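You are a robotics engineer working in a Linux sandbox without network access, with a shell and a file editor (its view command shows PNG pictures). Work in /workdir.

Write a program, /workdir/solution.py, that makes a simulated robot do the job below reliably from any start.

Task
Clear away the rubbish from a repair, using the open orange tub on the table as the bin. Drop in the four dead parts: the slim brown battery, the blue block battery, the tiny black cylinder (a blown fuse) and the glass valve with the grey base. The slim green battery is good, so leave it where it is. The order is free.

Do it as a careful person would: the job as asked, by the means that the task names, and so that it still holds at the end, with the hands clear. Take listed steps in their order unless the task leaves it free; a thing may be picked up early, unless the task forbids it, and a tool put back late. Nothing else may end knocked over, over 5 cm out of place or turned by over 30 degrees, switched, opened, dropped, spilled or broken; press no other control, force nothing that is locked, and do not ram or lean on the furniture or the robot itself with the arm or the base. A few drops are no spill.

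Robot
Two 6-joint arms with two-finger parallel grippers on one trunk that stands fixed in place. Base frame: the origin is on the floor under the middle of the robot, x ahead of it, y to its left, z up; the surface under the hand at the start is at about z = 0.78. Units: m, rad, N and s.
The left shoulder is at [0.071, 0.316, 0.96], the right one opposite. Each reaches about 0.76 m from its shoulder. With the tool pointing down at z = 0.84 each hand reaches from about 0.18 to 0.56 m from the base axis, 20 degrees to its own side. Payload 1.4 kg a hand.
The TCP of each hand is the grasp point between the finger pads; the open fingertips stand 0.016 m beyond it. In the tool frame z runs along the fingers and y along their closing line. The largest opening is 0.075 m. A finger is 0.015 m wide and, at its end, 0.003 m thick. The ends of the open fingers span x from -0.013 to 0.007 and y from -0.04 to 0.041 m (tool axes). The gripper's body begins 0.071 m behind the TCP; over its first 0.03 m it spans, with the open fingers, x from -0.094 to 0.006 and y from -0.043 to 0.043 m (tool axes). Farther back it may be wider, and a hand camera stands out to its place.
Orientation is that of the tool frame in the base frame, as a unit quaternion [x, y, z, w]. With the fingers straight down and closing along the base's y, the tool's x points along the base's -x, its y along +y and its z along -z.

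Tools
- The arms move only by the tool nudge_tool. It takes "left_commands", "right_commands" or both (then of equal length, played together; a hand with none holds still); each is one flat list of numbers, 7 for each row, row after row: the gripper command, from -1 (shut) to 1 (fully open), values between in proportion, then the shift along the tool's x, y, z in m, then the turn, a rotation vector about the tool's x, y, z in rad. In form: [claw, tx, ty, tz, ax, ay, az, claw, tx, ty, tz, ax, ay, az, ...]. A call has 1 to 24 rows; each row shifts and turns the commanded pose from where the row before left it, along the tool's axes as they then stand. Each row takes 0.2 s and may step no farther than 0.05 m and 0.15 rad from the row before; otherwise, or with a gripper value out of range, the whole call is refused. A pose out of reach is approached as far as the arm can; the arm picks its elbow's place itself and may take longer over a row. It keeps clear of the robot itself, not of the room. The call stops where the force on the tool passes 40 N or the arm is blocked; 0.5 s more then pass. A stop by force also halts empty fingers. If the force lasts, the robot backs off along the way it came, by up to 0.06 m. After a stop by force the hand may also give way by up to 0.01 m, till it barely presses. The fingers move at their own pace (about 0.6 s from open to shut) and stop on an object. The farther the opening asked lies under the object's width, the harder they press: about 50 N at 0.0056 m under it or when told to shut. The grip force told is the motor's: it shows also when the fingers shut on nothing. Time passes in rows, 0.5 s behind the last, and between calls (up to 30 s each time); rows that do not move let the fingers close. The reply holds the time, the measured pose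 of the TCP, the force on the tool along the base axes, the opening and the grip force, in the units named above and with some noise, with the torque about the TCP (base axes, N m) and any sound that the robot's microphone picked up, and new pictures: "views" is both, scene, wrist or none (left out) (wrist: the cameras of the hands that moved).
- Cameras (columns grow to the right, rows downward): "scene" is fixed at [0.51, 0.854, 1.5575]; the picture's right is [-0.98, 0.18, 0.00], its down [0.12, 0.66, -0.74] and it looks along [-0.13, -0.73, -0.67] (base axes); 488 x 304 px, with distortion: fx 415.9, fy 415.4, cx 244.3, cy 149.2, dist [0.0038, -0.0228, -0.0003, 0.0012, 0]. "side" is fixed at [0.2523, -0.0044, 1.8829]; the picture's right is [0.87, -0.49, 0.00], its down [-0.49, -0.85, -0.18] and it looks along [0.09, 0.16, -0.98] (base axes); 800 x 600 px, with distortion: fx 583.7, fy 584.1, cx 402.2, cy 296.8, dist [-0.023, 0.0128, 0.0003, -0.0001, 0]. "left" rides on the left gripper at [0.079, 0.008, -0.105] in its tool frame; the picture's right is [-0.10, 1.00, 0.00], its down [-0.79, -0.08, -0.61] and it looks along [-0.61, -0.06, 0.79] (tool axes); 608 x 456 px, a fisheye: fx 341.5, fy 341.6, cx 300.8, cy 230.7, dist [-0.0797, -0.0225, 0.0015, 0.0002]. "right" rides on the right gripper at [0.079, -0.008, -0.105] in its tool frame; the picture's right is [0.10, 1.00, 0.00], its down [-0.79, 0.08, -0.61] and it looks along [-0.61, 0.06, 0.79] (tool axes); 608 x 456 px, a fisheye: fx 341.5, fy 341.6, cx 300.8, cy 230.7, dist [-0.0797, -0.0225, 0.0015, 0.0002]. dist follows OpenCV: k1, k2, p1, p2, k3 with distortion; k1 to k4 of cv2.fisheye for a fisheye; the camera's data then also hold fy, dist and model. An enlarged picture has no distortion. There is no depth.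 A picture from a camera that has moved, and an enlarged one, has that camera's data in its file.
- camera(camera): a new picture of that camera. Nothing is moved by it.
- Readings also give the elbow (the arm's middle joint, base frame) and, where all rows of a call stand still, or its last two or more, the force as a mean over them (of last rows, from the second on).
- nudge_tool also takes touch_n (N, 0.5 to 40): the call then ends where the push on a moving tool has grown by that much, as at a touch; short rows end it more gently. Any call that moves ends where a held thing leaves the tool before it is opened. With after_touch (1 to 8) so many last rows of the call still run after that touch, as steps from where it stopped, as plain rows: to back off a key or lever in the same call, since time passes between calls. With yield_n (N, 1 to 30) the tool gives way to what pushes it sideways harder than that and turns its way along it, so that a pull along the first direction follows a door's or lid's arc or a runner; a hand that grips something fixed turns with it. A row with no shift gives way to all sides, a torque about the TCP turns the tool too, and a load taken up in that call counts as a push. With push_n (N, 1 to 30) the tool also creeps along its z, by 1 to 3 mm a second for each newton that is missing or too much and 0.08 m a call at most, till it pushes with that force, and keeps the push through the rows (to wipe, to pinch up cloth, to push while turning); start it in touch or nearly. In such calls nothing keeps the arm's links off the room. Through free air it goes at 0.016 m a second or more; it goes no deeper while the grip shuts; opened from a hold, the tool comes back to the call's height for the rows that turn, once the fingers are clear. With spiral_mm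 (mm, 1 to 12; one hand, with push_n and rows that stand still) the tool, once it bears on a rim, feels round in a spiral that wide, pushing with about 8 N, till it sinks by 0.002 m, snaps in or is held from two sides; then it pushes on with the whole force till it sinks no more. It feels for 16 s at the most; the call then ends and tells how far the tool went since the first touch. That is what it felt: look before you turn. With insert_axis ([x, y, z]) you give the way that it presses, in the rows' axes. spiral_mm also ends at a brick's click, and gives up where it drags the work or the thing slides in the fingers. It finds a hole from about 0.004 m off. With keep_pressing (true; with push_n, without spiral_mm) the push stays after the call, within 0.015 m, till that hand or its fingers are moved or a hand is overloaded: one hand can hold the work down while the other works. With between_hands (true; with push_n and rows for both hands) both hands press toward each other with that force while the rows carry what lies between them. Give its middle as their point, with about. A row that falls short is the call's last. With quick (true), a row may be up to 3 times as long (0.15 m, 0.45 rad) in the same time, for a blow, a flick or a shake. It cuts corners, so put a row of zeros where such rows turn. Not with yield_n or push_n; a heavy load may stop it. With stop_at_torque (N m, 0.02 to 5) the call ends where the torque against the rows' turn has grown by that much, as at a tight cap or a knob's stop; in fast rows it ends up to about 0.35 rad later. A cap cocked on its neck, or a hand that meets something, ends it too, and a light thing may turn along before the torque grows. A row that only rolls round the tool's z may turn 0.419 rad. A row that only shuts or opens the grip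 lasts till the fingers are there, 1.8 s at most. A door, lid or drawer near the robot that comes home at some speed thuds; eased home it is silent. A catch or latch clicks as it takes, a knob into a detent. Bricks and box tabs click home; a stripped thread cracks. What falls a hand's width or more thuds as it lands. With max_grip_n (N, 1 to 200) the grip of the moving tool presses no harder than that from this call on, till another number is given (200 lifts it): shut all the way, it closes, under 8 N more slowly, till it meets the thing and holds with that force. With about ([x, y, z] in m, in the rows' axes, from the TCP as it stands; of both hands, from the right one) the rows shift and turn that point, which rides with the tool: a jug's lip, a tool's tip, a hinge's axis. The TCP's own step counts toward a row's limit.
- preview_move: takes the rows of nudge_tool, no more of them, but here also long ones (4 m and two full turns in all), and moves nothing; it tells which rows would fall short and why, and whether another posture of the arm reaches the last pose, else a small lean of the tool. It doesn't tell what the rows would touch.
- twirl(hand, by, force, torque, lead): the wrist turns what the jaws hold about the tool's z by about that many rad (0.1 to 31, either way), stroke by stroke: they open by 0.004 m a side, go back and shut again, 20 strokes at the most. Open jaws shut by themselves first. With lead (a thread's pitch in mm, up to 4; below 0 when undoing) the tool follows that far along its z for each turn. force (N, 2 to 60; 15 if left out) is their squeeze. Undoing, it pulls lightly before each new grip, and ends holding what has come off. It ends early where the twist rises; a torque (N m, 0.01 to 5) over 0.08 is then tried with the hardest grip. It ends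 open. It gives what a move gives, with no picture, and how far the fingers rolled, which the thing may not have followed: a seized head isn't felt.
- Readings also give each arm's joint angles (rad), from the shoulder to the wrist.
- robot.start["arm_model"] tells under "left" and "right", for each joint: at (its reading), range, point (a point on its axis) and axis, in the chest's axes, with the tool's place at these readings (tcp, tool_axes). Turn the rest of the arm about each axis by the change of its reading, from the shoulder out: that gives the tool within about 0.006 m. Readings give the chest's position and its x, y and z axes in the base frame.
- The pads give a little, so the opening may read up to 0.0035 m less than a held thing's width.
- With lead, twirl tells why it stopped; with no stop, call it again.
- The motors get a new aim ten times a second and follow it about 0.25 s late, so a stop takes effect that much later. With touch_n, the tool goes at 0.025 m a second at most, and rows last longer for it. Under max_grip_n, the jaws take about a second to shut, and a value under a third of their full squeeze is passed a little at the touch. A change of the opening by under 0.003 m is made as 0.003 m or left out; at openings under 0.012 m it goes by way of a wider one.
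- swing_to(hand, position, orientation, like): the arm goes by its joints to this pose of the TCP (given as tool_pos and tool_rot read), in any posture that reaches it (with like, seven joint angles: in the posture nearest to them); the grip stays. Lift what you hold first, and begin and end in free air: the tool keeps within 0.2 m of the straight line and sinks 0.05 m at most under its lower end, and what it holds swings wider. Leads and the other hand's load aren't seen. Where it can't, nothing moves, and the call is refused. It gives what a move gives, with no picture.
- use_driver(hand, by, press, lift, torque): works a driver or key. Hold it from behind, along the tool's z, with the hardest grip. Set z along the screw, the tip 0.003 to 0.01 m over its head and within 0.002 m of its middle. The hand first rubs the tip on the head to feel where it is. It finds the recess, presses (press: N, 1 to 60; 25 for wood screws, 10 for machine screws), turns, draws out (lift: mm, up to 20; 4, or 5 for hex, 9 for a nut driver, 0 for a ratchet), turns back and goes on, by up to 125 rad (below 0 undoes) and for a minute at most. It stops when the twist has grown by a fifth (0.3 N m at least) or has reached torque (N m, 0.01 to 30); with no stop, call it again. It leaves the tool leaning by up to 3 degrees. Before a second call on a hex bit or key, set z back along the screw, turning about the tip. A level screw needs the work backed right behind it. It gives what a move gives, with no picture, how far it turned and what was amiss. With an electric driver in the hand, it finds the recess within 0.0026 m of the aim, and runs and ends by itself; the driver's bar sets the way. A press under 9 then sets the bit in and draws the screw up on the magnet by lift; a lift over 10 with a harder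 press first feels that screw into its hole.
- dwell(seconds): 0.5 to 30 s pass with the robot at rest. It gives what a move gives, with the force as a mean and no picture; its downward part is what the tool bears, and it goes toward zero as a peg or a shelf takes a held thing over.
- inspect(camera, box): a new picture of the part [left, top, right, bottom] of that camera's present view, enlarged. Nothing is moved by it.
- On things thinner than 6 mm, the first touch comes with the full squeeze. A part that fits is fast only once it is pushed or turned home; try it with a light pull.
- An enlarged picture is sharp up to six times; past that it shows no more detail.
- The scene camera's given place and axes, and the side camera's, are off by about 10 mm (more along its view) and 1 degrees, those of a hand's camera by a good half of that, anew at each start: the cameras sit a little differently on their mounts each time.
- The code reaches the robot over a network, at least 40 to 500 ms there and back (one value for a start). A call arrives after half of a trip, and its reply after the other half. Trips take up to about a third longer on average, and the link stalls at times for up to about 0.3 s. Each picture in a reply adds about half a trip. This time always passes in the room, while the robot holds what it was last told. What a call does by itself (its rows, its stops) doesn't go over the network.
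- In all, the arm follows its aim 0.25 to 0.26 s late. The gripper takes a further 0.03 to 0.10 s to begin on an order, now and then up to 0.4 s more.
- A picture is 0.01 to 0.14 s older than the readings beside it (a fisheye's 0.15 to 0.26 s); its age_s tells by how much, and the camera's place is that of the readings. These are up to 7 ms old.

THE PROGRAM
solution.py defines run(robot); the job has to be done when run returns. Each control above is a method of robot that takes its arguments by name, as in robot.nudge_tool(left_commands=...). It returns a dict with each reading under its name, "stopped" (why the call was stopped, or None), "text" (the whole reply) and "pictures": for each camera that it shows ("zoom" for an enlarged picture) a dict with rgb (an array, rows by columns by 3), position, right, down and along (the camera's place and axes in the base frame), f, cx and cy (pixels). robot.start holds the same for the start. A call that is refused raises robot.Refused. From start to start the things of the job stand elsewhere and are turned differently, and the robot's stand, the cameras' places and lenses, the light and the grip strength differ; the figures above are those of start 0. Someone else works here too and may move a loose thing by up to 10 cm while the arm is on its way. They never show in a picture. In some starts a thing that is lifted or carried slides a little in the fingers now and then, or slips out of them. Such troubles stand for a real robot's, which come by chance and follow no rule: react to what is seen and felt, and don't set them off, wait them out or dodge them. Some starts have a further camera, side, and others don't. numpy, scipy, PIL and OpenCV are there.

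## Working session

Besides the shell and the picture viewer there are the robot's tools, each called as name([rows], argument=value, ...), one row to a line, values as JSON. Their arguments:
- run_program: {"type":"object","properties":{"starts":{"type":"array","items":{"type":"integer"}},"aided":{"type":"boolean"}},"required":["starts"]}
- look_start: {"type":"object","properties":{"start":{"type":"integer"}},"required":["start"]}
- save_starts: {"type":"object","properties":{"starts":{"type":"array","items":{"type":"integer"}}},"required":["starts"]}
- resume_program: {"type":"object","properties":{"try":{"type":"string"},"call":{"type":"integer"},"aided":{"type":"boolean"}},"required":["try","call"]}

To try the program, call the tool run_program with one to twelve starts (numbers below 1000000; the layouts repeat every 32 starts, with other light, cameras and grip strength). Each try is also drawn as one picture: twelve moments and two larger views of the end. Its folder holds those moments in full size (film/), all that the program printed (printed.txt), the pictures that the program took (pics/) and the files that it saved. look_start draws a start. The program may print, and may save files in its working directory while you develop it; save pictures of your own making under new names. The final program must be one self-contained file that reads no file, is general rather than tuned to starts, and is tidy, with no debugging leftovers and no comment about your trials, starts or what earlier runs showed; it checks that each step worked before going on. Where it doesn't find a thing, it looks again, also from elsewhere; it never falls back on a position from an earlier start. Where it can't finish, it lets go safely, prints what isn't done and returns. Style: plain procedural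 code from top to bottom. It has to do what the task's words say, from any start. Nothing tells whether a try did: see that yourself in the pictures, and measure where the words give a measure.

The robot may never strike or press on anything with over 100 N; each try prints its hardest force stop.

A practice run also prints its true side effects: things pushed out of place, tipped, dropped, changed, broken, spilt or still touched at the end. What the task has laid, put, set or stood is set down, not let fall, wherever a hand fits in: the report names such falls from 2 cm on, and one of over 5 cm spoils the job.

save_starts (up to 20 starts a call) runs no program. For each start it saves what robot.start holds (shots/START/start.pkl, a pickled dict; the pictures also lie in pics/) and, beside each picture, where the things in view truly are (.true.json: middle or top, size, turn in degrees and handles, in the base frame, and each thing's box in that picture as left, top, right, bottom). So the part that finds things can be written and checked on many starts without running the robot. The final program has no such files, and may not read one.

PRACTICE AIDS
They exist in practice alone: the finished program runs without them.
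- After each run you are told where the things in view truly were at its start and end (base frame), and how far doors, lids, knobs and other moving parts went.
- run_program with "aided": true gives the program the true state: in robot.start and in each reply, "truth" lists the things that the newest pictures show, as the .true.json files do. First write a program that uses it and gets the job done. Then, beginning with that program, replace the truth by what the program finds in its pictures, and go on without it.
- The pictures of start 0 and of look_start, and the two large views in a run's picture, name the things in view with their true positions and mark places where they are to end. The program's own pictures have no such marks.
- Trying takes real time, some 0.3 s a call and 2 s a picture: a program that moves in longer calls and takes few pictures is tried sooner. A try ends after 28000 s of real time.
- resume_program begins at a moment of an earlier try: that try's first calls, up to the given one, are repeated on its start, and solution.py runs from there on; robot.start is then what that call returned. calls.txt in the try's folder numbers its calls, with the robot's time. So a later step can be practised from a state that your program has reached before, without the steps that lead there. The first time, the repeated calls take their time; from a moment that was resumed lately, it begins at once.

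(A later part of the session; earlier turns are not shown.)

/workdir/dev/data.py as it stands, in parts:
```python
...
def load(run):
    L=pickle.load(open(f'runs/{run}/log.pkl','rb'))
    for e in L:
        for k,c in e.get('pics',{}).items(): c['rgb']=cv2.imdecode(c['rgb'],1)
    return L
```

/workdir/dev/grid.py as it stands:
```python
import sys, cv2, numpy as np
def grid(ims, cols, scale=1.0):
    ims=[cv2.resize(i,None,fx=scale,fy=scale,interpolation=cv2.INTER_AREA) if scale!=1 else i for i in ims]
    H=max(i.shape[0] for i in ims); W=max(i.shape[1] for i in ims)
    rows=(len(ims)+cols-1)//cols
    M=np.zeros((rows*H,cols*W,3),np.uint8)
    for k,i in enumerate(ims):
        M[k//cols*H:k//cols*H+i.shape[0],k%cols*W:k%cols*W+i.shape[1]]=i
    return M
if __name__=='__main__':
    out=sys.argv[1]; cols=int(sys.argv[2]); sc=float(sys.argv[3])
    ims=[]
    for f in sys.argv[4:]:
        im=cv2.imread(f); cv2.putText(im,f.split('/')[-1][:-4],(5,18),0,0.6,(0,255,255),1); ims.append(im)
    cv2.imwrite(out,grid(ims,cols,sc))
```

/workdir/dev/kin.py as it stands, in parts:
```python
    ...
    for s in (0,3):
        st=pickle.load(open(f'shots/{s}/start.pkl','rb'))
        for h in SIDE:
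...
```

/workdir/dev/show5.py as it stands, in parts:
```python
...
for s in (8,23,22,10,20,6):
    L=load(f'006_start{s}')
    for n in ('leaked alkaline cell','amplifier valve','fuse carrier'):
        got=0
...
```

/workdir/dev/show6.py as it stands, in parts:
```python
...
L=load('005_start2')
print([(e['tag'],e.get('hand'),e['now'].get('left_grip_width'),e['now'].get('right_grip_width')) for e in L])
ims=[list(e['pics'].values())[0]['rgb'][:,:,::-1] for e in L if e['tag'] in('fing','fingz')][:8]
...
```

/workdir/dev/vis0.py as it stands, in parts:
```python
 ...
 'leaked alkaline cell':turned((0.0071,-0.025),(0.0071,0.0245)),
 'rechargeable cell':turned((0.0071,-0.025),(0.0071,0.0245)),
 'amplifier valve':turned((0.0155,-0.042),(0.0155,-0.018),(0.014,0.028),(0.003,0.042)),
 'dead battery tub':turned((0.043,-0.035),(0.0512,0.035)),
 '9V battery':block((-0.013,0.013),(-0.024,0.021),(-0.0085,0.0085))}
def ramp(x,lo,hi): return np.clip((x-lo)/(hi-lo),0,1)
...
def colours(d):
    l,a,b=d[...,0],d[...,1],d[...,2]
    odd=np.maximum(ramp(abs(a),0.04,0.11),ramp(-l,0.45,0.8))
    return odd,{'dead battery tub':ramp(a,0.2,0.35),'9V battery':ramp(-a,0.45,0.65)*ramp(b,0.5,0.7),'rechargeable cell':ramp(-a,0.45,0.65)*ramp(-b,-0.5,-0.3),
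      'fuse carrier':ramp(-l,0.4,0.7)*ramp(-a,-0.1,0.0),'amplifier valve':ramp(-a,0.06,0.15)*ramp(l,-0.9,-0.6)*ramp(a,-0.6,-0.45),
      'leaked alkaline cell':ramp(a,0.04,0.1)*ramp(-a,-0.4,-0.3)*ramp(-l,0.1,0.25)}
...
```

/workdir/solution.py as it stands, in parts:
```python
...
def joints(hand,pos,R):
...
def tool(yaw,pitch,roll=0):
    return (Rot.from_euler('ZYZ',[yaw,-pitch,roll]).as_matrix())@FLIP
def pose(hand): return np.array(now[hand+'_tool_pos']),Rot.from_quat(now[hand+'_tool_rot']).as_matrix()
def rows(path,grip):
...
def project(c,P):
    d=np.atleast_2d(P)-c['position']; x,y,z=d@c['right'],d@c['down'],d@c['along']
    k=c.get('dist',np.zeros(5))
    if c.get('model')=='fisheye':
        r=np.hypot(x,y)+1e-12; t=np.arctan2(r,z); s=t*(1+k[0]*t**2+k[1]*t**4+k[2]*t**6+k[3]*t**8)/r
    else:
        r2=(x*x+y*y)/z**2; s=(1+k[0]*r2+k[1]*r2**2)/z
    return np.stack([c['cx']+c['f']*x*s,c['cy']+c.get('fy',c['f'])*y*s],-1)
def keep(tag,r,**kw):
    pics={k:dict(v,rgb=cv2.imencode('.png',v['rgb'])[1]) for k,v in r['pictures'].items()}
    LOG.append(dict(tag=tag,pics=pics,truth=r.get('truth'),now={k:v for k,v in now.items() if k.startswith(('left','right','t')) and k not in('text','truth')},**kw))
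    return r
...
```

View /workdir/dev/v.png

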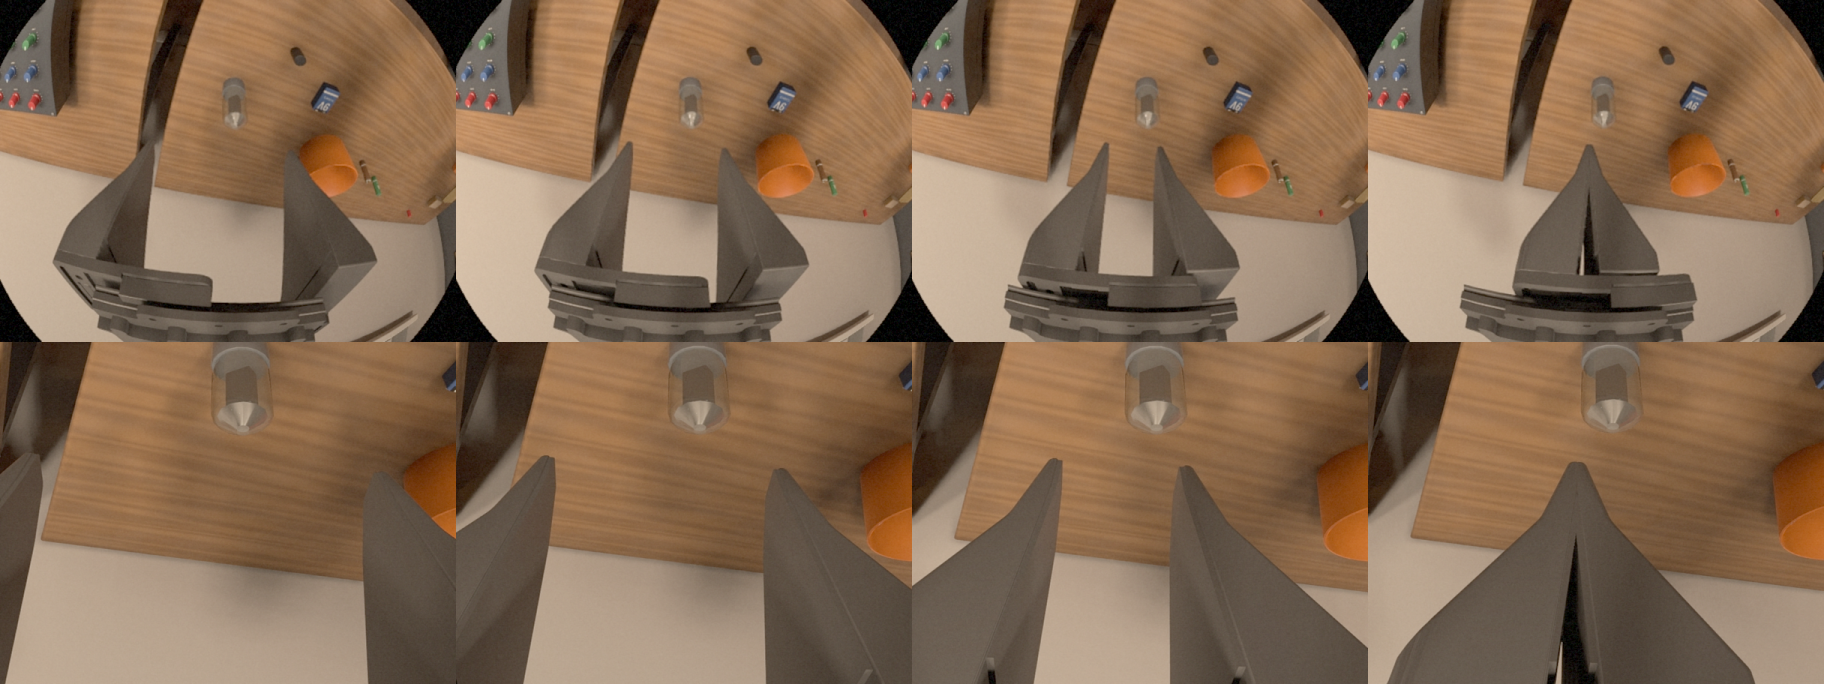

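```bash
mkdir -p /workdir/src && cd /workdir
cat > src/1_head.py <<'E'
"""Put the four dead parts of a repair into the orange tub and leave the rest as it is.

The hand cameras find the things by their outlines and colours. Every sighting also
corrects the model of the arms, whose readings are some degrees off. Each part is then
approached in steps with a look at each, gripped, carried over and let go low in the tub.
"""
from types import SimpleNamespace

import cv2
import numpy as np
from scipy.optimize import least_squares
from scipy.spatial.transform import Rotation


# ---------------------------------------------------------------- the things

def turned(*rings):
    """Points of a round body about z, from (radius, height) pairs."""
    angles = np.linspace(0, 2 * np.pi, 32, endpoint=False)
    return np.array([[r * np.cos(a), r * np.sin(a), z] for r, z in rings for a in angles])


def block(x, y, z):
    """Points on the edges of a box with these side lengths."""
    grid = np.mgrid[-2:3, -2:3, -2:3].reshape(3, -1).T
    return grid[(abs(grid) == 2).sum(1) >= 2] * [x / 4, y / 4, z / 4]


TABLE = 0.78
TUB, TUNER, GOOD = 'tub', 'tuner', 'green battery'
BLOCK, FUSE, CELL, VALVE = 'blue block battery', 'fuse', 'brown battery', 'valve'
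PARTS = [BLOCK, FUSE, CELL, VALVE]  # low ones first, while the fingers have room in the tub
SHAPES = {
    TUB: turned((0.0445, -0.035), (0.0525, 0.035)),
    TUNER: block(0.100, 0.065, 0.020),
    GOOD: turned((0.0071, -0.025), (0.0071, 0.0245)),
    BLOCK: block(0.0255, 0.045, 0.0168),
    FUSE: turned((0.0077, -0.013), (0.0077, 0.013)),
    CELL: turned((0.0071, -0.025), (0.0071, 0.0245)),
    VALVE: turned((0.0155, -0.042), (0.0155, -0.018), (0.014, 0.028), (0.003, 0.042)),
}
BOXES = (BLOCK, TUNER)
TUB_FLOOR, TUB_WALL = 0.004, 0.002


# ---------------------------------------------------------------- the arms

HANDS = {'left': 1, 'right': -1}
LINKS = np.array([0.264, 0.2522, 0.074])
ELBOW_OFFSET, SHOULDER_OFFSET = 0.2403, 0.02
WRIST_TO_TCP = np.array([0.044, 0, 0.1664])
JOINT_LOW = np.array([-2.0, -1.535, 0.45, -1.535, -1.535, -2.059])
JOINT_HIGH = np.array([2.0, 2.059, 3.054, 1.535, 1.535, 2.059])
DOWNWARD = np.diag([-1.0, 1, -1])
WIDEST = 0.075


def turn(order, *angles):
    """Rotation matrices from turns about the named, moving axes."""
    angles = np.stack(np.broadcast_arrays(*angles), -1)
    flat = Rotation.from_euler(order, angles.reshape(-1, len(order))).as_matrix()
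    return flat.reshape(angles.shape[:-1] + (3, 3))


def shoulder(hand):
    return np.array([0.06, 0.3 * HANDS[hand], 0.96])


def link_angles(joints):
    """Angles of upper arm, forearm and wrist from the vertical."""
    return np.cumsum(joints[..., 1:4], -1) - [0, ELBOW_OFFSET, 0]


def pose_of(hand, joints):
    """Place and axes of the TCP at these joint angles."""
    swing, angles = joints[..., 0], link_angles(joints)
    reach = SHOULDER_OFFSET + np.sin(angles) @ LINKS
    wrist = np.stack([reach * np.cos(swing), reach * np.sin(swing), np.cos(angles) @ LINKS], -1)
    axes = turn('Z', swing) @ turn('YXZ', angles[..., 2] - np.pi, joints[..., 4], joints[..., 5]) @ DOWNWARD
    return shoulder(hand) + wrist + axes @ WRIST_TO_TCP, axes


def joints_for(hand, place, axes):
    """Joint angles for a pose of the TCP; out of reach, the elbow is beyond its range."""
    x, y, z = np.moveaxis(place - axes @ WRIST_TO_TCP - shoulder(hand), -1, 0)
    swing = np.arctan2(y, x)
    wrist = turn('Z', -swing) @ axes @ DOWNWARD
    pitch = -np.arctan2(wrist[..., 0, 2], wrist[..., 2, 2])
    lean = -np.arcsin(np.clip(wrist[..., 1, 2], -1, 1))
    roll = np.arctan2(wrist[..., 1, 0], wrist[..., 1, 1])
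    upper, fore, last = LINKS
    out, up = np.hypot(x, y) - SHOULDER_OFFSET - last * np.sin(pitch), z + last * np.cos(pitch)
    bend = np.arccos(np.clip((out ** 2 + up ** 2 - upper ** 2 - fore ** 2) / (2 * upper * fore), -1, 1))
    lift = np.arctan2(out, up) - np.arctan2(fore * np.sin(bend), upper + fore * np.cos(bend))
    elbow = bend + ELBOW_OFFSET
    return np.stack([swing, lift, elbow, np.pi - pitch - lift - elbow, lean, roll], -1)


def finger_points(side, opening):
    """Points on the surface of one finger, in the tool frame."""
    depths = np.linspace(0.016, -0.064, 11)
    known = [-0.064, -0.055, -0.04, -0.02, 0, 0.016]
    backs = np.interp(depths, known, [-0.096, -0.096, -0.06, -0.038, -0.02, -0.005])
    thicknesses = np.interp(depths, known, [0.028, 0.026, 0.02, 0.012, 0.006, 0.003])
    return np.array([[x, side * (opening / 2 + y), z]
                     for z, back, thickness in zip(depths, backs, thicknesses)
                     for x in np.linspace(back, 0.007, 2 + int((0.007 - back) / 0.012))
                     for y in (0, thickness)])


BODY = np.mgrid[-0.096:0.008:10j, -0.046:0.046:9j, -0.064:-0.064:1j].reshape(3, -1).T
CAMERA = np.mgrid[0.01:0.105:9j, -0.024:0.024:5j, -0.137:-0.105:2j].reshape(3, -1).T


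def hand_points(opening):
    return np.vstack([finger_points(1, opening), finger_points(-1, opening), BODY, CAMERA])
E
cat > src/2_vision.py <<'E'
# ---------------------------------------------------------------- pictures

def ramp(value, start, end):
    """0 up to start, 1 from end on; the two may come in either order."""
    return np.clip((value - start) / (end - start), 0, 1)


def blur(image, sigma):
    return cv2.GaussianBlur(image, (0, 0), sigma)


def sample(image, pixels):
    """The image's values at these (column, row) places; zero outside it."""
    flat = pixels.reshape(-1, pixels.shape[-2], 2).astype(np.float32)
    return cv2.remap(image, flat, None, cv2.INTER_LINEAR).reshape(pixels.shape[:-1] + image.shape[2:])


def fisheye_radius(view, angle):
    return angle * np.polyval([*view.dist[::-1], 1], angle ** 2)


def project(view, points):
    x, y, z = np.moveaxis((points - view.eye) @ view.axes, -1, 0)
    if view.dist is None:
        scale = 1 / np.maximum(z, 0.01)
    else:
        off = np.hypot(x, y) + 1e-9
        scale = fisheye_radius(view, np.minimum(np.arctan2(off, z), 1.3)) / off
    return view.centre + view.focal * np.stack([x * scale, y * scale], -1)


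def ray(view, pixel):
    """Unit direction in which a pixel looks."""
    x, y = (pixel - view.centre) / view.focal
    z = 1.0
    if view.dist is not None:
        angles, off = np.linspace(0, 1.3, 200), np.hypot(x, y) + 1e-9
        z = off / np.tan(np.interp(off, fisheye_radius(view, angles), angles))
    return view.axes @ [x, y, z] / np.linalg.norm([x, y, z])


def pixels_per_metre(view, point):
    return view.focal[0] / np.linalg.norm(point - view.eye)


def silhouette(view, points, margin=0.0):
    """Mask of the pixels that a convex body covers, grown by a margin."""
    mask = np.zeros(view.rgb.shape[:2], np.uint8)
    hull = cv2.convexHull(project(view, points).round().astype(np.int32))
    cv2.fillConvexPoly(mask, hull, 1)
    cv2.polylines(mask, [hull], True, 1, 1 + int(2 * margin * pixels_per_metre(view, points.mean(0))))
    return mask > 0


def against_wood(view, tones):
    """How each pixel's tones differ from those of the table's wood around it."""
    small = cv2.resize(tones, None, fx=0.125, fy=0.125, interpolation=cv2.INTER_AREA)
    woody = (abs(small[..., 1] - 0.45) < 0.2) & (abs(small[..., 2] + 0.5) < 0.35)
    wood = usual = np.median(small[woody], 0) if woody.sum() > 50 else np.float32([4.3, 0.45, -0.45])
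    for tolerance in (0.12, 0.07):
        light, red, blue = np.moveaxis(small - wood, -1, 0)
        weight = np.float32((abs(red) < tolerance) & (abs(blue) < 0.3) & (light > -0.9))
        spread = view.focal[0] / 70
        wood = (blur(small * weight[..., None], spread) + 0.01 * usual) / (blur(weight, spread)[..., None] + 0.01)
    return np.moveaxis(tones - cv2.resize(wood, tones.shape[1::-1]), -1, 0)


def analyse(view):
    """Add maps of the edges and of each thing's colour to a view.

    The tones are logarithms of brightness, red over green and blue over green. In red
    over green the wood shows neither grain nor shadows.
    """
    red, green, blue = np.moveaxis(np.log(blur(np.float32(view.rgb), 1.0) + 6), -1, 0)
    tones = np.dstack([green, red - green, blue - green])
    view.tones = tones / np.float32([0.45, 0.13, 0.3])
    dy, dx = np.gradient(view.tones, axis=(0, 1))
    xx, yy, xy = (blur((a * b).sum(-1), 1.0) for a, b in ((dx, dx), (dy, dy), (dx, dy)))
    coherent = np.hypot(xx - yy, 2 * xy) + 1e-9
    view.edges = np.dstack([xx - yy, 2 * xy]) * (ramp(np.sqrt(coherent), 0.05, 0.18) / coherent)[..., None]
    light, red, blue = against_wood(view, tones)
    orange = ramp(red, 0.18, 0.3)
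    view.wood = ramp(abs(red), 0.1, 0.05) * ramp(light, -0.9, -0.6)
    view.colours = {
        TUB: orange,
        TUNER: orange,
        GOOD: ramp(red, -0.4, -0.6) * ramp(blue, 0.5, 0.3),
        BLOCK: ramp(red, -0.4, -0.6) * ramp(blue, 0.45, 0.65),
        FUSE: ramp(light, -0.3, -0.6) * ramp(red, -0.02, -0.1) * ramp(red, -0.6, -0.45),
        CELL: ramp(red, 0.03, 0.08) * ramp(red, 0.4, 0.3) * ramp(light, -0.1, -0.25),
        VALVE: ramp(red, -0.05, -0.12) * ramp(red, -0.55, -0.4) * ramp(light, -0.9, -0.6),
    }


# ---------------------------------------------------------------- finding things by their outlines

def points_of(thing):
    return thing.centre + SHAPES[thing.name] @ thing.axes.T


def resting(name, place, posture, heading):
    """The thing on the table at this place. Posture 0 is as it is meant to rest, others are tipped over."""
    axes = turn('ZXY', heading, np.pi / 2 * (posture == 1), np.pi / 2 * (posture == 2))
    centre = np.array([place[0], place[1], TABLE - (SHAPES[name] @ axes[2]).min()])
    return SimpleNamespace(name=name, posture=posture, heading=heading, centre=centre, axes=axes)


def is_round(thing):
    """Whether the thing is the same at every heading."""
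    return thing.name not in BOXES and thing.posture == 0


def outline(view, points, count=48):
    """Evenly spread points on a convex body's outline, and the outward normals in the picture."""
    pixels = project(view, points)
    hull = cv2.convexHull(np.float32(pixels), returnPoints=False)[:, 0]
    hull = np.append(hull, hull[0])
    length = np.append(0, np.cumsum(np.linalg.norm(np.diff(pixels[hull], axis=0), axis=1)))
    at = (np.arange(count) + 0.5) / count * length[-1]
    side = np.diff(pixels[hull], axis=0)[np.clip(np.searchsorted(length, at) - 1, 0, len(hull) - 2)]
    normals = side[:, ::-1] * [1, -1] / (np.linalg.norm(side, axis=1, keepdims=True) + 1e-9)
    return np.stack([np.interp(at, length, column) for column in points[hull].T], -1), normals


def edge_support(edges, pixels, normals):
    """From -1 to 1: how clearly an edge runs along the outline at each of its pixels."""
    across, down = normals.T
    return (sample(edges, pixels) * np.stack([across ** 2 - down ** 2, 2 * across * down], -1)).sum(-1)


def shift_grid(reach, steps):
    return np.mgrid[-reach:reach:steps * 1j, -reach:reach:steps * 1j].reshape(2, -1).T


def slide(view, edges, colour, guess, reach, scales):
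    """Slide a thing's outline over the picture. Gives the best agreement and where the thing then is."""
    rim, normals = outline(view, points_of(guess))
    middle = project(view, guess.centre)
    offsets = project(view, rim) - middle
    band = 0.35 * (offsets * normals).sum(1).min() * normals
    reach *= pixels_per_metre(view, guess.centre)
    places = middle + shift_grid(reach, min(2 * int(reach / 2) + 3, 41))
    agreement = []
    for scale in scales:
        pixels = places[:, None] + offsets * scale
        agreement.append((edge_support(edges, pixels, normals)
                          + 0.5 * (sample(colour, pixels - band) - sample(colour, pixels + band))).mean(1))
    which, where = np.unravel_index(np.argmax(agreement), (len(scales), len(places)))
    distance = np.linalg.norm(guess.centre - view.eye) / scales[which]
    return agreement[which][where], view.eye + distance * ray(view, places[where])


def fit_outline(view, visible, guess, centre):
    """Draw the outline onto the nearest edges. Gives the sighting, with a score from 0 to 1."""
    shape, axes = SHAPES[guess.name], guess.axes
    size = np.ptp(project(view, centre + shape @ axes.T), axis=0).min()
    twist = np.zeros(3)
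    stiffness = np.diag([1e-3] * 3 + [1 / 0.05, 1 / 0.05, 1 / 0.5]) ** 2
    for span in np.maximum(size * np.array([0.08, 0.05, 0.03, 0, 0]), [4, 3.5, 3, 2.5, 2.5]):
        rim, normals = outline(view, centre + shape @ axes.T, 64)
        pixels = project(view, rim)
        steps = np.arange(-span - 1.5, span + 1.51, 0.25)
        lines = pixels[:, None] + steps[:, None] * normals[:, None]
        along = normals[:, None, ::-1] * [1, -1]
        profile = sum(sample(view.tones, lines + k * along) for k in (-1.5, 0, 1.5)) / 3
        contrast = np.linalg.norm(profile[:, 12:] - profile[:, :-12], axis=2)
        best = (contrast * np.exp(-0.5 * (steps[6:-6] / (1.5 * span)) ** 2)).argmax(1)
        error = steps[6:-6][best]
        seen = sample(visible, lines).min(1) > 0.99
        weight = seen * ramp(contrast.max(1), 0.2, 0.7) / (1 + (2.5 * error / span) ** 2)
        moves = [*np.eye(3)] + [np.cross(axis, rim - centre) for axis in np.eye(3)]
        slopes = np.stack([((project(view, rim + 1e-4 * m) - pixels) * normals).sum(1) / 1e-4 for m in moves], 1)
        step = np.linalg.solve(slopes.T * weight @ slopes + stiffness,
                               slopes.T @ (weight * error) - stiffness @ np.append(np.zeros(3), twist))
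        centre, twist = centre + step[:3], twist + step[3:]
        axes = Rotation.from_rotvec(twist).as_matrix() @ guess.axes
    inside = silhouette(view, centre + shape @ axes.T) & (visible > 0)
    score = 0.0
    if seen.mean() > 0.45 and inside.any():
        on_edge = edge_support(view.edges, pixels, normals).clip(0) * ramp(abs(error), 2.5, 1.0)
        score = on_edge[seen].mean() * ramp(view.colours[guess.name][inside].mean(), 0.05, 0.3)
    sighting = resting(guess.name, centre, guess.posture, guess.heading + twist[2])
    distance = np.linalg.norm(centre - view.eye)
    sighting.lift = (centre[2] - sighting.centre[2]) / distance
    sighting.view, sighting.measured, sighting.share = view, centre, seen.mean()
    sighting.score = score * ramp(abs(sighting.lift), 0.25, 0.15)
    return sighting


def match(view, visible, guesses, reach, scales):
    """The best sighting within a reach of one of several guesses."""
    edges, colour = view.edges * visible[..., None], view.colours[guesses[0].name] * visible
    results = [slide(view, edges, colour, guess, reach, scales) for guess in guesses]
    best = int(np.argmax([agreement for agreement, _ in results]))
    return fit_outline(view, visible, guesses[best], results[best][1])


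def search(view, visible, name):
    """Sightings of a thing anywhere on the table, in any posture, starting from patches of its colour."""
    width, height = np.ptp(SHAPES[name], axis=0)[[0, 2]]
    sigma = 0.4 * width * view.focal[0] / 0.4 / 4
    colour, wood = (cv2.resize(image * visible, None, fx=0.25, fy=0.25, interpolation=cv2.INTER_AREA)
                    for image in (view.colours[name], view.wood))
    patches = (blur(colour, sigma) - blur(colour, 2.5 * sigma)) * ramp(blur(wood, 3 * sigma), 0, 0.5)
    size = 2 * int(2 * sigma) + 3
    rows, columns = np.nonzero((patches == cv2.dilate(patches, np.ones((size, size)))) & (patches > 0.04))
    places = []
    for k in np.argsort(-patches[rows, columns]):
        direction = ray(view, 4 * np.array([columns[k], rows[k]]) + 1.5)
        place = view.eye + direction * (TABLE + height / 2 - view.eye[2]) / min(direction[2], -0.01)
        if 0.15 < place[0] < 0.9 and abs(place[1]) < 0.7:
            places.append(direction)
    sightings = []
    for direction in places[:3]:
        for posture in range(1 if name not in PARTS else 3 if name in BOXES else 2):
            level = resting(name, (0, 0), posture, 0)
            place = view.eye + direction * (level.centre[2] - view.eye[2]) / direction[2]
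            headings = [0] if is_round(level) else np.arange(0, np.pi * (2 if name == VALVE else 1), np.pi / 12)
            guesses = [resting(name, place, posture, heading) for heading in headings]
            sighting = match(view, visible, guesses, 0.4 * max(width, height), (0.92, 1, 1.08))
            towards = sighting.measured - view.eye
            sighting.centre = view.eye + towards * (level.centre[2] - view.eye[2]) / towards[2]
            sightings.append(sighting)
    return sightings


def find_fingertips(view, opening):
    """Where the fingertips are on the tool, and in which direction each is seen."""
    place, axes = view.tool
    for side in (1, -1):
        finger = finger_points(side, opening)
        tip = np.array([0.007, side * opening / 2, 0.016])
        rim, normals = outline(view, place + finger[finger[:, 2] > -0.001] @ axes.T)
        free = normals[:, 1] < 0.6
        shifts = shift_grid(45, 181)
        pixels = project(view, rim[free]) + shifts[::1, None]
        dark = view.tones[..., 0].copy()
        contrast = sample(dark, pixels + 1.5 * normals[free]) - sample(dark, pixels - 1.5 * normals[free])
        agreement = np.tanh(contrast / 1.5).mean(1)
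        best = agreement.argmax()
        yield tip, ray(view, project(view, place + axes @ tip) + shifts[best]), agreement[best], shifts[best]
E
cat > dev/tips.py <<'E'
import sys; sys.path.insert(0,'dev')
from grid import grid
import pickle, os
for f in ('1_head','2_vision'): exec(open(f'src/{f}.py').read())
np.set_printoptions(precision=4,suppress=True,linewidth=200)
def mk(c):
    return SimpleNamespace(rgb=c['rgb'],eye=np.array(c['position']),axes=np.stack([c['right'],c['down'],c['along']],1),focal=np.array([c['f'],c.get('fy',c['f'])]),centre=np.array([c['cx'],c['cy']]),dist=c.get('dist'))
if __name__=='__main__':
  out={'left':[],'right':[]}; ims=[]
  for s in sorted(int(x) for x in os.listdir('shots')):
    st=pickle.load(open(f'shots/{s}/start.pkl','rb'))
    for h in HANDS:
        v=mk(st['pictures'][h]); analyse(v); v.tool=np.array(st[h+'_tool_pos']),Rotation.from_quat(st[h+'_tool_rot']).as_matrix()
        r=list(find_fingertips(v,st[h+'_grip_width']))
        out[h].append([*r[0][3],*r[1][3],r[0][2],r[1][2]])
        for side,t in zip((1,-1),r):
            f=finger_points(side,st[h+'_grip_width']); rim,n=outline(v,v.tool[0]+f[f[:,2]>-0.001]@v.tool[1].T); px=project(v,rim[n[:,1]<.6])+t[3]
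            c=(project(v,v.tool[0]+v.tool[1]@t[0])+t[3]).round().astype(int)
            im=cv2.resize(np.clip(v.rgb[c[1]-10:c[1]+45,c[0]-25:c[0]+25,::-1]*1.8,0,255).astype(np.uint8),None,fx=3,fy=3,interpolation=cv2.INTER_CUBIC)
            for p in px: cv2.circle(im,tuple(((p-c+[25.5,10.5])*3-.5).round().astype(int)),0,(0,255,255),-1)
            cv2.putText(im,'%.2f'%t[2],(2,14),0,.5,(255,255,255)); ims.append(im)
  for h in HANDS:
    a=np.array(out[h]); g=(a[:,4:]>0.4).all(1); print(h,g.sum(),len(a),a[g].mean(0),a[g].std(0))
  cv2.imwrite('dev/v.png',grid(ims[:48],12))
E
sed -i 's/shift_grid(45, 181)/shift_grid(45, 91)/' src/2_vision.py; python3 dev/tips.py
```

```text
left 6 42 [ 3.8333 -3.     -1.1667 -3.6667  0.4854  0.5915] [4.18   6.6833 5.2095 6.0185 0.0562 0.029 ]
right 11 42 [-4.      2.7273  8.     -0.0909  0.4558  0.5558] [21.7632  7.6049 21.1875  8.2952  0.0506  0.043 ]
```

View /workdir/dev/v.png

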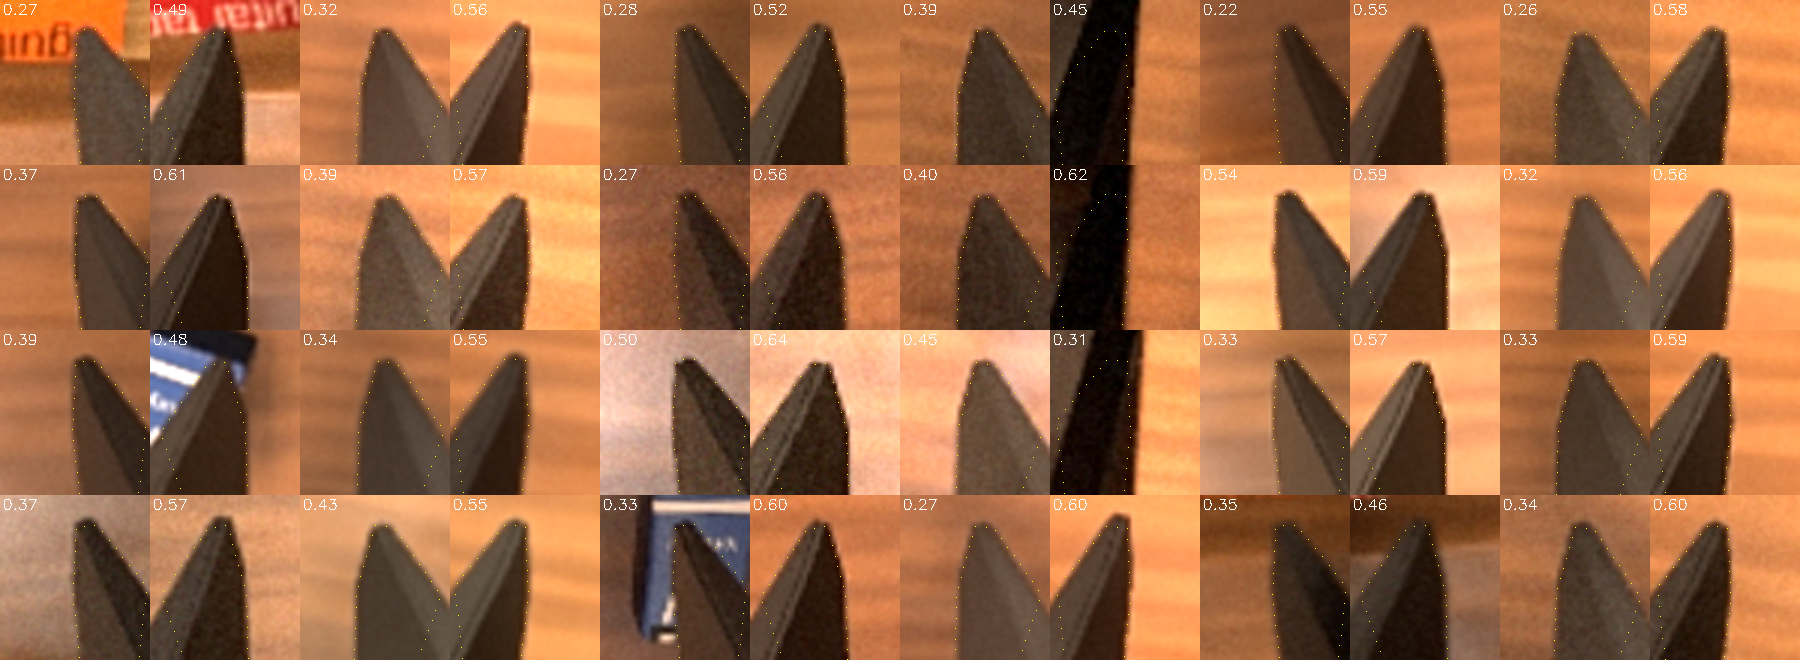

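```bash
cd /workdir && python3 - <<'E'
s=open('src/2_vision.py').read()
s=s[:s.index('def find_fingertips')]+'''def find_fingertip(views, side):
    """The pixel of an open fingertip, which is the same in all whole pictures of a hand's camera."""
    view = views[0]
    place, axes = view.tool
    finger = finger_points(side, WIDEST)
    rim, normals = outline(view, place + finger[finger[:, 2] > -0.001] @ axes.T, 96)
    pixels = project(view, rim)
    end = pixels[:, 1] < pixels[:, 1].min() + 0.6 * np.ptp(pixels[:, 1])
    shifts = shift_grid(40, 81)
    inner, outer = (pixels[end] + shifts[:, None] + k * normals[end] for k in (-1.2, 1.2))
    contrast = [sample(v.tones, outer) - sample(v.tones, inner) for v in views]
    agreement = np.tanh(np.sum(contrast, 0)[..., :2].sum(-1) / len(views)).mean(1)
    return project(view, place + axes @ fingertip(side)) + shifts[agreement.argmax()]
'''
open('src/2_vision.py','w').write(s)
s=open('src/1_head.py').read()
s=s.replace('''BODY = np''','''def fingertip(side):
    return np.array([0.007, side * WIDEST / 2, 0.016])


BODY = np''')
open('src/1_head.py','w').write(s)
s=open('dev/tips.py').read()
s=s[:s.index('        r=list(')]+'''        out[h].append(np.concatenate([find_fingertip([v],sd)-project(v,v.tool[0]+v.tool[1]@fingertip(sd)) for sd in (1,-1)]))
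  for h in HANDS:
    a=np.array(out[h]); g=(abs(a[:,0]-a[:,2])<25)&(abs(a[:,1]-a[:,3])<8); print(h,g.sum(),len(a),a[g].mean(0),a[g].std(0),abs(a[g]).max(0))
'''
open('dev/tips.py','w').write(s)
E
python3 dev/tips.py
cat > dev/ev1.py <<'E'
import sys,time; sys.path.insert(0,'dev')
from tips import *; from data import load
NAME={'dead battery tub':TUB,'tuner':TUNER,'rechargeable cell':GOOD,'9V battery':BLOCK,'fuse carrier':FUSE,'leaked alkaline cell':CELL,'amplifier valve':VALVE}
def vis_mask(v,opening):
    p,R=v.tool; m=np.ones(v.rgb.shape[:2],bool)
    for pts in (finger_points(1,opening),finger_points(-1,opening),BODY): m&=~silhouette(v,p+pts@R.T,0.005)
    if v.dist is not None:
        yy,xx=np.mgrid[:m.shape[0],:m.shape[1]]; m&=np.hypot(xx-v.centre[0],yy-v.centre[1])<315
    return np.float32(m)
def crop(v,s,size=150):
    px=project(v,outline(v,s.measured+SHAPES[s.name]@s.axes.T)[0]); c=(px.min(0)+px.max(0))/2; k=size/(np.ptp(px,axis=0).max()*1.3+16)
    M=np.array([[k,0,size/2-k*c[0]],[0,k,size/2-k*c[1]]]); im=cv2.warpAffine(np.clip(v.rgb[:,:,::-1]*1.4,0,255).astype(np.uint8),M,(size,size),flags=cv2.INTER_CUBIC)
    for p in px: cv2.circle(im,tuple((k*(p-c)+size/2).round().astype(int)),0,(0,255,255),-1)
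    return im
if __name__=='__main__':
  tp={n:[] for n in SHAPES}; fp={n:[] for n in SHAPES}; bad=[]; t0=time.time(); nv=0
  for s in (8,23,22,10,20,6):
    L=load(f'006_start{s}')
    for e in L:
        if e['tag'] not in ('survey',): continue
        h=e['hand']; v=mk(e['pics'][h]); analyse(v); nv+=1
        v.tool=np.array(e['now'][h+'_tool_pos']),Rotation.from_quat(e['now'][h+'_tool_rot']).as_matrix(); vis=vis_mask(v,0.075)
        T={NAME[t['name']]:np.array(t['centre']) for t in e['truth'] if t['name'] in NAME}
        for n in SHAPES:
            S=search(v,vis,n)
            near=[x for x in S if n in T and np.linalg.norm((x.centre-T[n])[:2])<0.055]
            if n in T and sample(cv2.erode(vis,np.ones((25,25)),borderValue=0),project(v,T[n][None]))[0]>0 and np.linalg.norm(T[n]-v.eye)<0.5:
                b=max([x for x in near if x.posture==0],key=lambda x:x.score,default=None); tp[n].append(b.score if b else -1)
                if b and b.score<0.45: im=crop(v,b); cv2.putText(im,'T %s %.2f'%(n[:5],b.score),(2,12),0,.45,(255,255,255)); bad.append(im)
            for x in S:
                if x not in near if False else all(x is not y for y in near):
                    if n in T or n in PARTS:
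                        fp[n].append(x.score)
                        if x.score>0.5: im=crop(v,x); cv2.putText(im,'F %s%d %.2f'%(n[:5],x.posture,x.score),(2,12),0,.45,(0,0,255)); bad.append(im)
  print((time.time()-t0)/nv)
  for n in SHAPES: print(n,'TP',np.sort(tp[n]).round(2),'FP',np.sort(fp[n])[::-1][:6].round(2))
  cv2.imwrite('dev/v.png',grid(bad[:72],12))
E
python3 dev/ev1.py
```

```text
left 39 42 [-0.1026  4.1795 -2.0513  4.4359] [6.6015 8.9123 6.8835 8.3966] [17. 26. 15. 21.]
right 33 42 [-0.1818  3.8788 -0.8485  4.9091] [10.5843  9.4605  9.3812  9.7215] [22. 20. 22. 21.]
0.7212372104326884
tub TP [0.37 0.84 0.86 0.88 0.89 0.89 0.9  0.91 0.91 0.91 0.92 0.92 0.92 0.93 0.94 0.94 0.95 0.95 0.96 0.96 0.98 0.99 0.99] FP [0.98 0.93 0.92 0.9  0.9  0.88]
tuner TP [] FP [0.71 0.7  0.66 0.65 0.65 0.64]
green battery TP [0.94 0.94 0.94 0.96 0.96] FP []
blue block battery TP [-1.   -1.   -1.   -1.   -1.   -1.   -1.    0.11  0.16  0.26  0.36  0.38  0.38  0.39  0.4   0.41  0.45  0.51  0.53  0.54  0.55  0.6   0.65  0.75  0.8   0.81  0.83  0.85  0.89] FP [0.73 0.69 0.67 0.64 0.59 0.55]
fuse TP [-1.   -1.   -1.   -1.   -1.   -1.   -1.   -1.   -1.   -1.    0.    0.    0.    0.    0.    0.14  0.25  0.37  0.41  0.43  0.55  0.55  0.56  0.62  0.64  0.69  0.77  0.83  0.88  0.88  0.89  0.94  0.97] FP [0.76 0.75 0.75 0.74 0.73 0.72]
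brown battery TP [-1.   -1.   -1.   -1.   -1.   -1.   -1.   -1.   -1.   -1.   -1.   -1.   -1.   -1.   -1.    0.19  0.4   0.68] FP [0.83 0.81 0.81 0.81 0.81 0.81]
valve TP [-1.   -1.   -1.    0.29  0.44  0.48  0.5   0.66  0.68  0.69  0.71  0.73  0.75  0.75  0.81  0.82  0.83  0.84  0.84  0.86  0.87  0.87  0.9   0.92] FP [0.85 0.82 0.81 0.81 0.79 0.79]
```

View /workdir/dev/v.png

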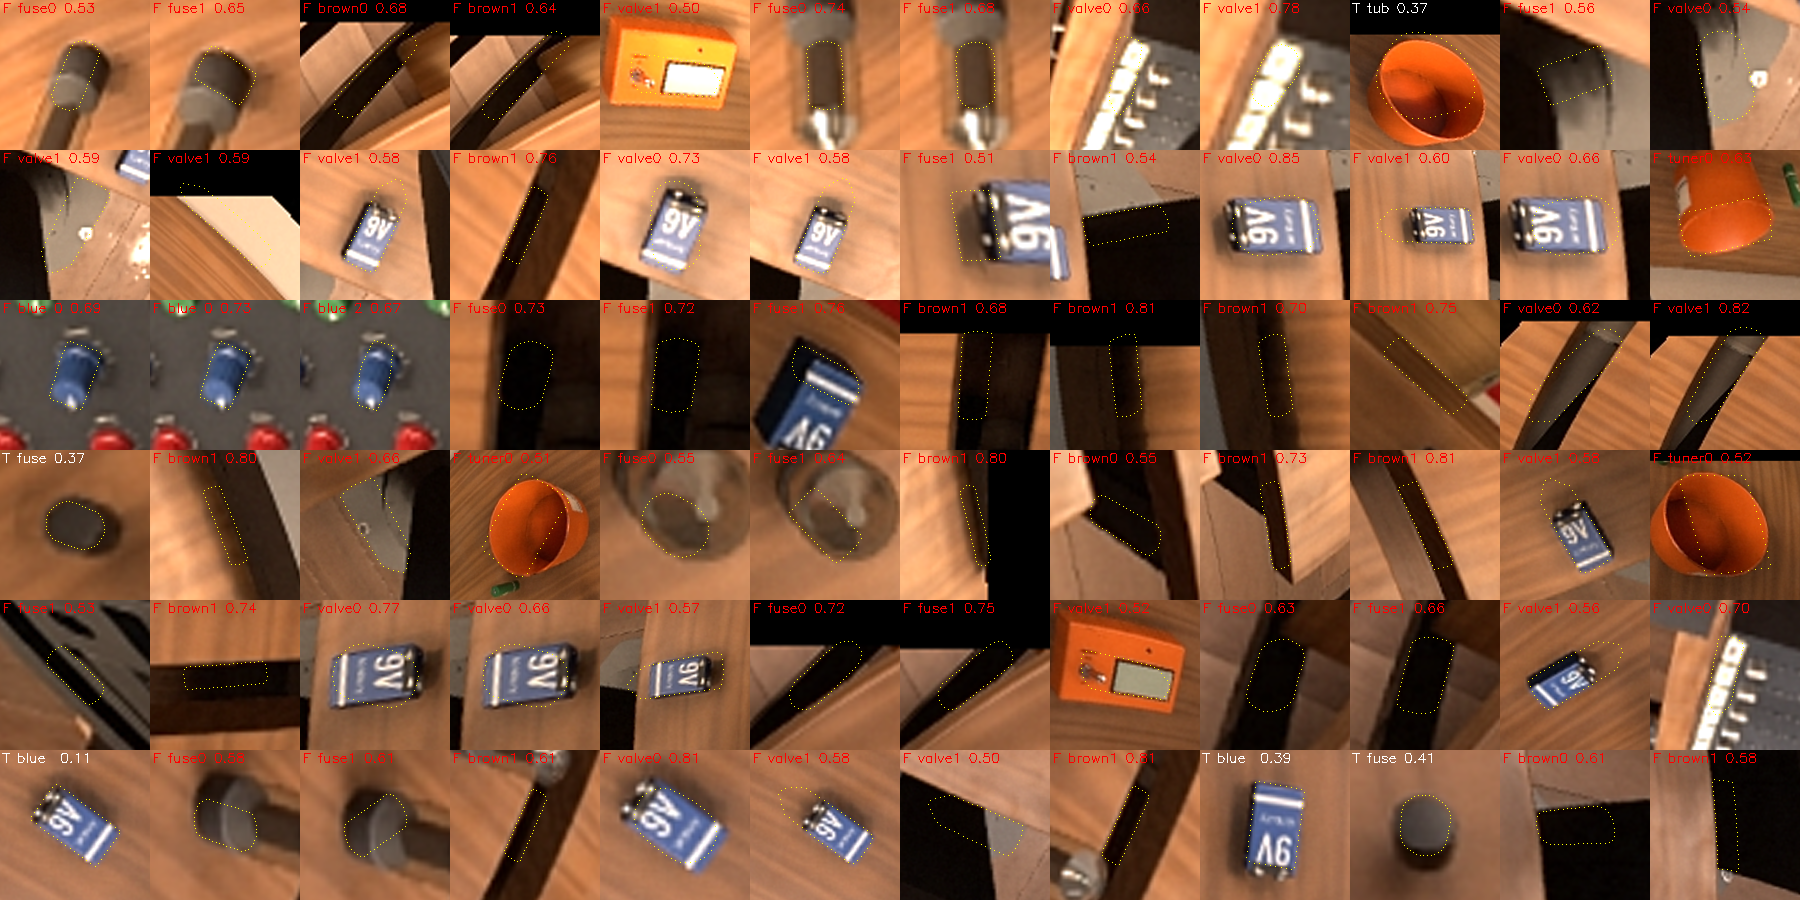

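```bash
cd /workdir && cat > dev/sv2.py <<'E'
import sys; sys.path.insert(0,'dev')
from tips import *
st=pickle.load(open('shots/0/start.pkl','rb'))
M={}
for h in HANDS:
    v=mk(st['pictures'][h]); p,R=np.array(st[h+'_tool_pos']),Rotation.from_quat(st[h+'_tool_rot']).as_matrix(); M[h]=(v,R.T@(v.eye-p),R.T@v.axes)
G=np.mgrid[0.2:0.801:0.025,-0.5:0.601:0.025].reshape(2,-1).T
def cover(h,q):
    q=np.array(q)*([-1,1,1,1,-1,-1] if h=='left' else 1); p,R=pose_of(h,q); v0,e,A=M[h]
    v=SimpleNamespace(**vars(v0)); v.eye=p+R@e; v.axes=R@A; ok=np.ones(len(G),bool)
    for z in (0.78,0.84):
        P=np.c_[G,np.full(len(G),z)]; u=project(v,P); ok&=(u[:,0]>50)&(u[:,0]<558)&(u[:,1]>22)&(u[:,1]<195)&(np.linalg.norm(P-v.eye,axis=1)<0.52)
    low=(p+hand_points(0.075)@R.T)[:,2].min()
    return ok,p,v.eye,low
def show(poses):
    c=sum(cover(h,q)[0].astype(int) for h in HANDS for q in poses).reshape(25,45)
    for i in range(24,-1,-2): print('%.2f'%(0.2+0.025*i),''.join(str(x) if x else '.' for x in c[i,::-1]))
    for q in poses: print(q,*[np.round(x,2) for x in cover('right',q)[1:]])
if __name__=='__main__':
    rng=np.random.default_rng(0); C=[]
    while len(C)<6000:
        q=np.round([rng.uniform(-0.5,1.2),rng.uniform(-1.0,0.9),rng.uniform(0.7,2.3),rng.uniform(0.9,1.43),0,rng.choice([0,0,1.5,-1.5])],1); q[3]=min(q[3],1.4)
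        if q[5]: q[4]=-np.sign(q[5])*rng.choice([0,0.2,0.4])
        a,p,e,low=cover('right',q)
        if low<0.93 or p[1]>0.1 or p[0]<0.2: continue
        C.append((q,a.astype(int)+cover('left',q)[0]))
    W=np.where((G[:,0]<0.76)&(G[:,1]>-0.42)&(G[:,1]<0.55),1,0.3); A=np.array([c[1] for c in C]); val=np.array([0,1,1.7,2.0,2.1,2.1,2.1,2.1,2.1,2.1,2.1,2.1,2.1])
    for n in (2,3,4):
        pick=list(range(n))
        for it in range(4):
            for k in range(n):
                rest=sum(A[j] for i,j in enumerate(pick) if i!=k); pick[k]=int((val[A+rest]@W).argmax())
        print(n); show([C[j][0].tolist() for j in pick])
E
python3 dev/sv2.py
```

```text
2
0.80 .............................................
0.75 .............................................
0.70 ....................111221111................
0.65 ................11111112221111111............
0.60 .........1111222222211222221122222221111.....
0.55 ........11112222222222122212222222222111.....
0.50 .........1222222222222212122222222222221.....
0.45 .........2222222222221222221222222222222.....
0.40 .........1112222222222222222222222222111.....
0.35 ........111111111232222222222232111111111....
0.30 ........111111111211222222222112111111111....
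0.25 ........111111111111112222211111111111111....
0.20 ........111111111...11122211....111111111....
[0.5, -0.4, 2.1, 0.9, 0.0, 0.0] [ 0.28 -0.18  1.  ] [ 0.18 -0.24  1.05] 0.99
[0.9, 0.5, 1.1, 1.0, 0.0, 0.0] [0.36 0.08 1.02] [ 0.29 -0.03  1.07] 1.0
3
0.80 .............................................
0.75 .......111111111.................111111111...
0.70 ....11111111111111112212211221111111111111111
0.65 ....1111111111112222222444222222211111111111.
0.60 .....111111112222222334444433222222211111111.
0.55 .....11112222222222333344433332222222222111..
0.50 ....1111112222222223333222333222222222211111.
0.45 ..1111111222222222222232223222222222222211111
0.40 ..1111111222222222221112421112222222222211111
0.35 ..1111112222222222211122222111222222222221111
0.30 ........111111222211122222221112222111111....
0.25 ........111111111..11122222111..111111111....
0.20 ........111111111.....11211.....111111111....
[0.2, -0.3, 1.8, 1.3, 0.0, 0.0] [ 0.28 -0.26  1.05] [ 0.17 -0.29  1.12] 1.03
[0.2, 0.4, 1.2, 1.1, 0.0, 0.0] [ 0.48 -0.21  1.02] [ 0.37 -0.25  1.08] 1.0
[0.9, 0.5, 1.1, 1.0, 0.0, 0.0] [0.36 0.08 1.02] [ 0.29 -0.03  1.07] 1.0
4
0.80 .....................1122111.................
0.75 ..........11111.11111112221111111.11111......
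0.70 ......1111111222222211122211122222221111111..
0.65 ...111111112222222222233433222222222221111111
0.60 ....11111222222222222332233322222222222211111
0.55 ....1111233322222222322222223222222223332111.
0.50 ....1112222222223322222222222223322222222211.
0.45 ..1122233333333332112332223321123333333333222
0.40 .12222233333333332222224442222223333333333222
0.35 112222233333333322222233433222222333333333222
0.30 111111122222223322222334443322222332222222111
0.25 .11111111111111111122233333222111111111111111
0.20 ..................1111212121111..............
[0.8, 0.7, 0.9, 0.9, 0.0, 0.0] [0.44 0.09 1.  ] [ 0.36 -0.01  1.03] 0.98
[0.2, 0.3, 1.3, 1.1, 0.0, 0.0] [ 0.46 -0.22  1.03] [ 0.35 -0.25  1.09] 1.01
[-0.0, -0.7, 2.1, 1.3, 0.0, 0.0] [ 0.2  -0.3   1.03] [ 0.09 -0.31  1.09] 1.01
[0.2, -0.3, 1.8, 1.3, 0.0, 0.0] [ 0.28 -0.26  1.05] [ 0.17 -0.29  1.12] 1.03
```

```bash
cd /workdir && python3 - <<'E'
s=open('dev/sv2.py').read()
s=s.replace("(u[:,1]<195)&(np.linalg.norm(P-v.eye,axis=1)<0.52)","(u[:,1]<245)&(np.linalg.norm(P-v.eye,axis=1)<0.56)&(sample(VIS[h],u)>0.9)")
s=s.replace("    low=","    ok&=v.eye[0]+(G[:,0]-v.eye[0])*(v.eye[2]-0.78)/(v.eye[2]-0.85)<np.maximum(0.78,G[:,0]+0.06)\n    low=")
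s=s.replace("G=np.mgrid","""from ev1 import vis_mask
VIS={}
for h in HANDS:
    v=M[h][0]; v.tool=np.array(st[h+'_tool_pos']),Rotation.from_quat(st[h+'_tool_rot']).as_matrix(); VIS[h]=cv2.erode(vis_mask(v,0.075),np.ones((21,21)))
G=np.mgrid""").replace("[0,0,1.5,-1.5]","[0,0,1.5,-1.5,1.9,-1.9]").replace("(2,3,4)","(3,4)").replace("<6000","<12000")
open('dev/sv2.py','w').write(s)
E
python3 dev/sv2.py
```

```text
3
0.80 .............................................
0.75 ....................111...111................
0.70 ...111111111......1111122211111......11111111
0.65 .11111111112211122211222222211222111211111111
0.60 111111111112222222222233433222222222211111111
0.55 ..1111111123332222233334443333222223332111111
0.50 ....11222223333222222222222222222233332222211
0.45 ...111112222233322222122222122222333222221111
0.40 ...111222222223222222222222222222232222222211
0.35 ....11122222212223212222222221232221222222111
0.30 .....1112211.12222222122222122222221.11221111
0.25 ......111111.12222222211211222222221.111111..
0.20 .......11...111122222211.111222211111...11...
[0.6, 0.3, 1.2, 1.4, 0.0, 0.0] [ 0.35 -0.1   1.05] [ 0.27 -0.16  1.13] 1.03
[0.6, 0.2, 1.3, 1.4, -0.4, 1.9] [ 0.43 -0.17  1.09] [ 0.45 -0.19  1.22] 1.07
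[-0.3, 0.0, 1.6, 1.4, 0.2, -1.9] [ 0.38 -0.32  1.05] [ 0.4  -0.27  1.17] 1.03
4
0.80 ..................111111.111111..............
0.75 .................111112222211111.............
0.70 ..1111111111111211111222222211111211111111111
0.65 111122222222233322212234443221222333222222222
0.60 .11111222233333332222222222222223333333222211
0.55 ..1111122233333333212222222221233333333222111
0.50 ..1222222233333444434322222333444433333222222
0.45 ..1111122333332444553334443335544433333322111
0.40 ..1111222233322333333333333333333322333222211
0.35 ....11222222211333333333233333333321222222211
0.30 ......22222211133333333222233333332112222221.
0.25 ......1122111112223322222222233222111112221..
0.20 .......11111..111111111.....1111111..11111...
[-0.3, 0.2, 1.4, 1.4, 0.4, -1.9] [ 0.44 -0.31  1.06] [ 0.45 -0.28  1.19] 1.05
[0.5, 0.4, 1.1, 1.4, -0.4, 1.9] [ 0.48 -0.19  1.08] [ 0.5  -0.21  1.21] 1.06
[1.1, -0.1, 1.7, 1.4, -0.4, 1.9] [ 0.28 -0.09  1.07] [ 0.31 -0.09  1.2 ] 1.05
[0.1, 0.2, 1.4, 1.1, 0.0, 0.0] [ 0.44 -0.26  1.04] [ 0.33 -0.28  1.1 ] 1.02
```

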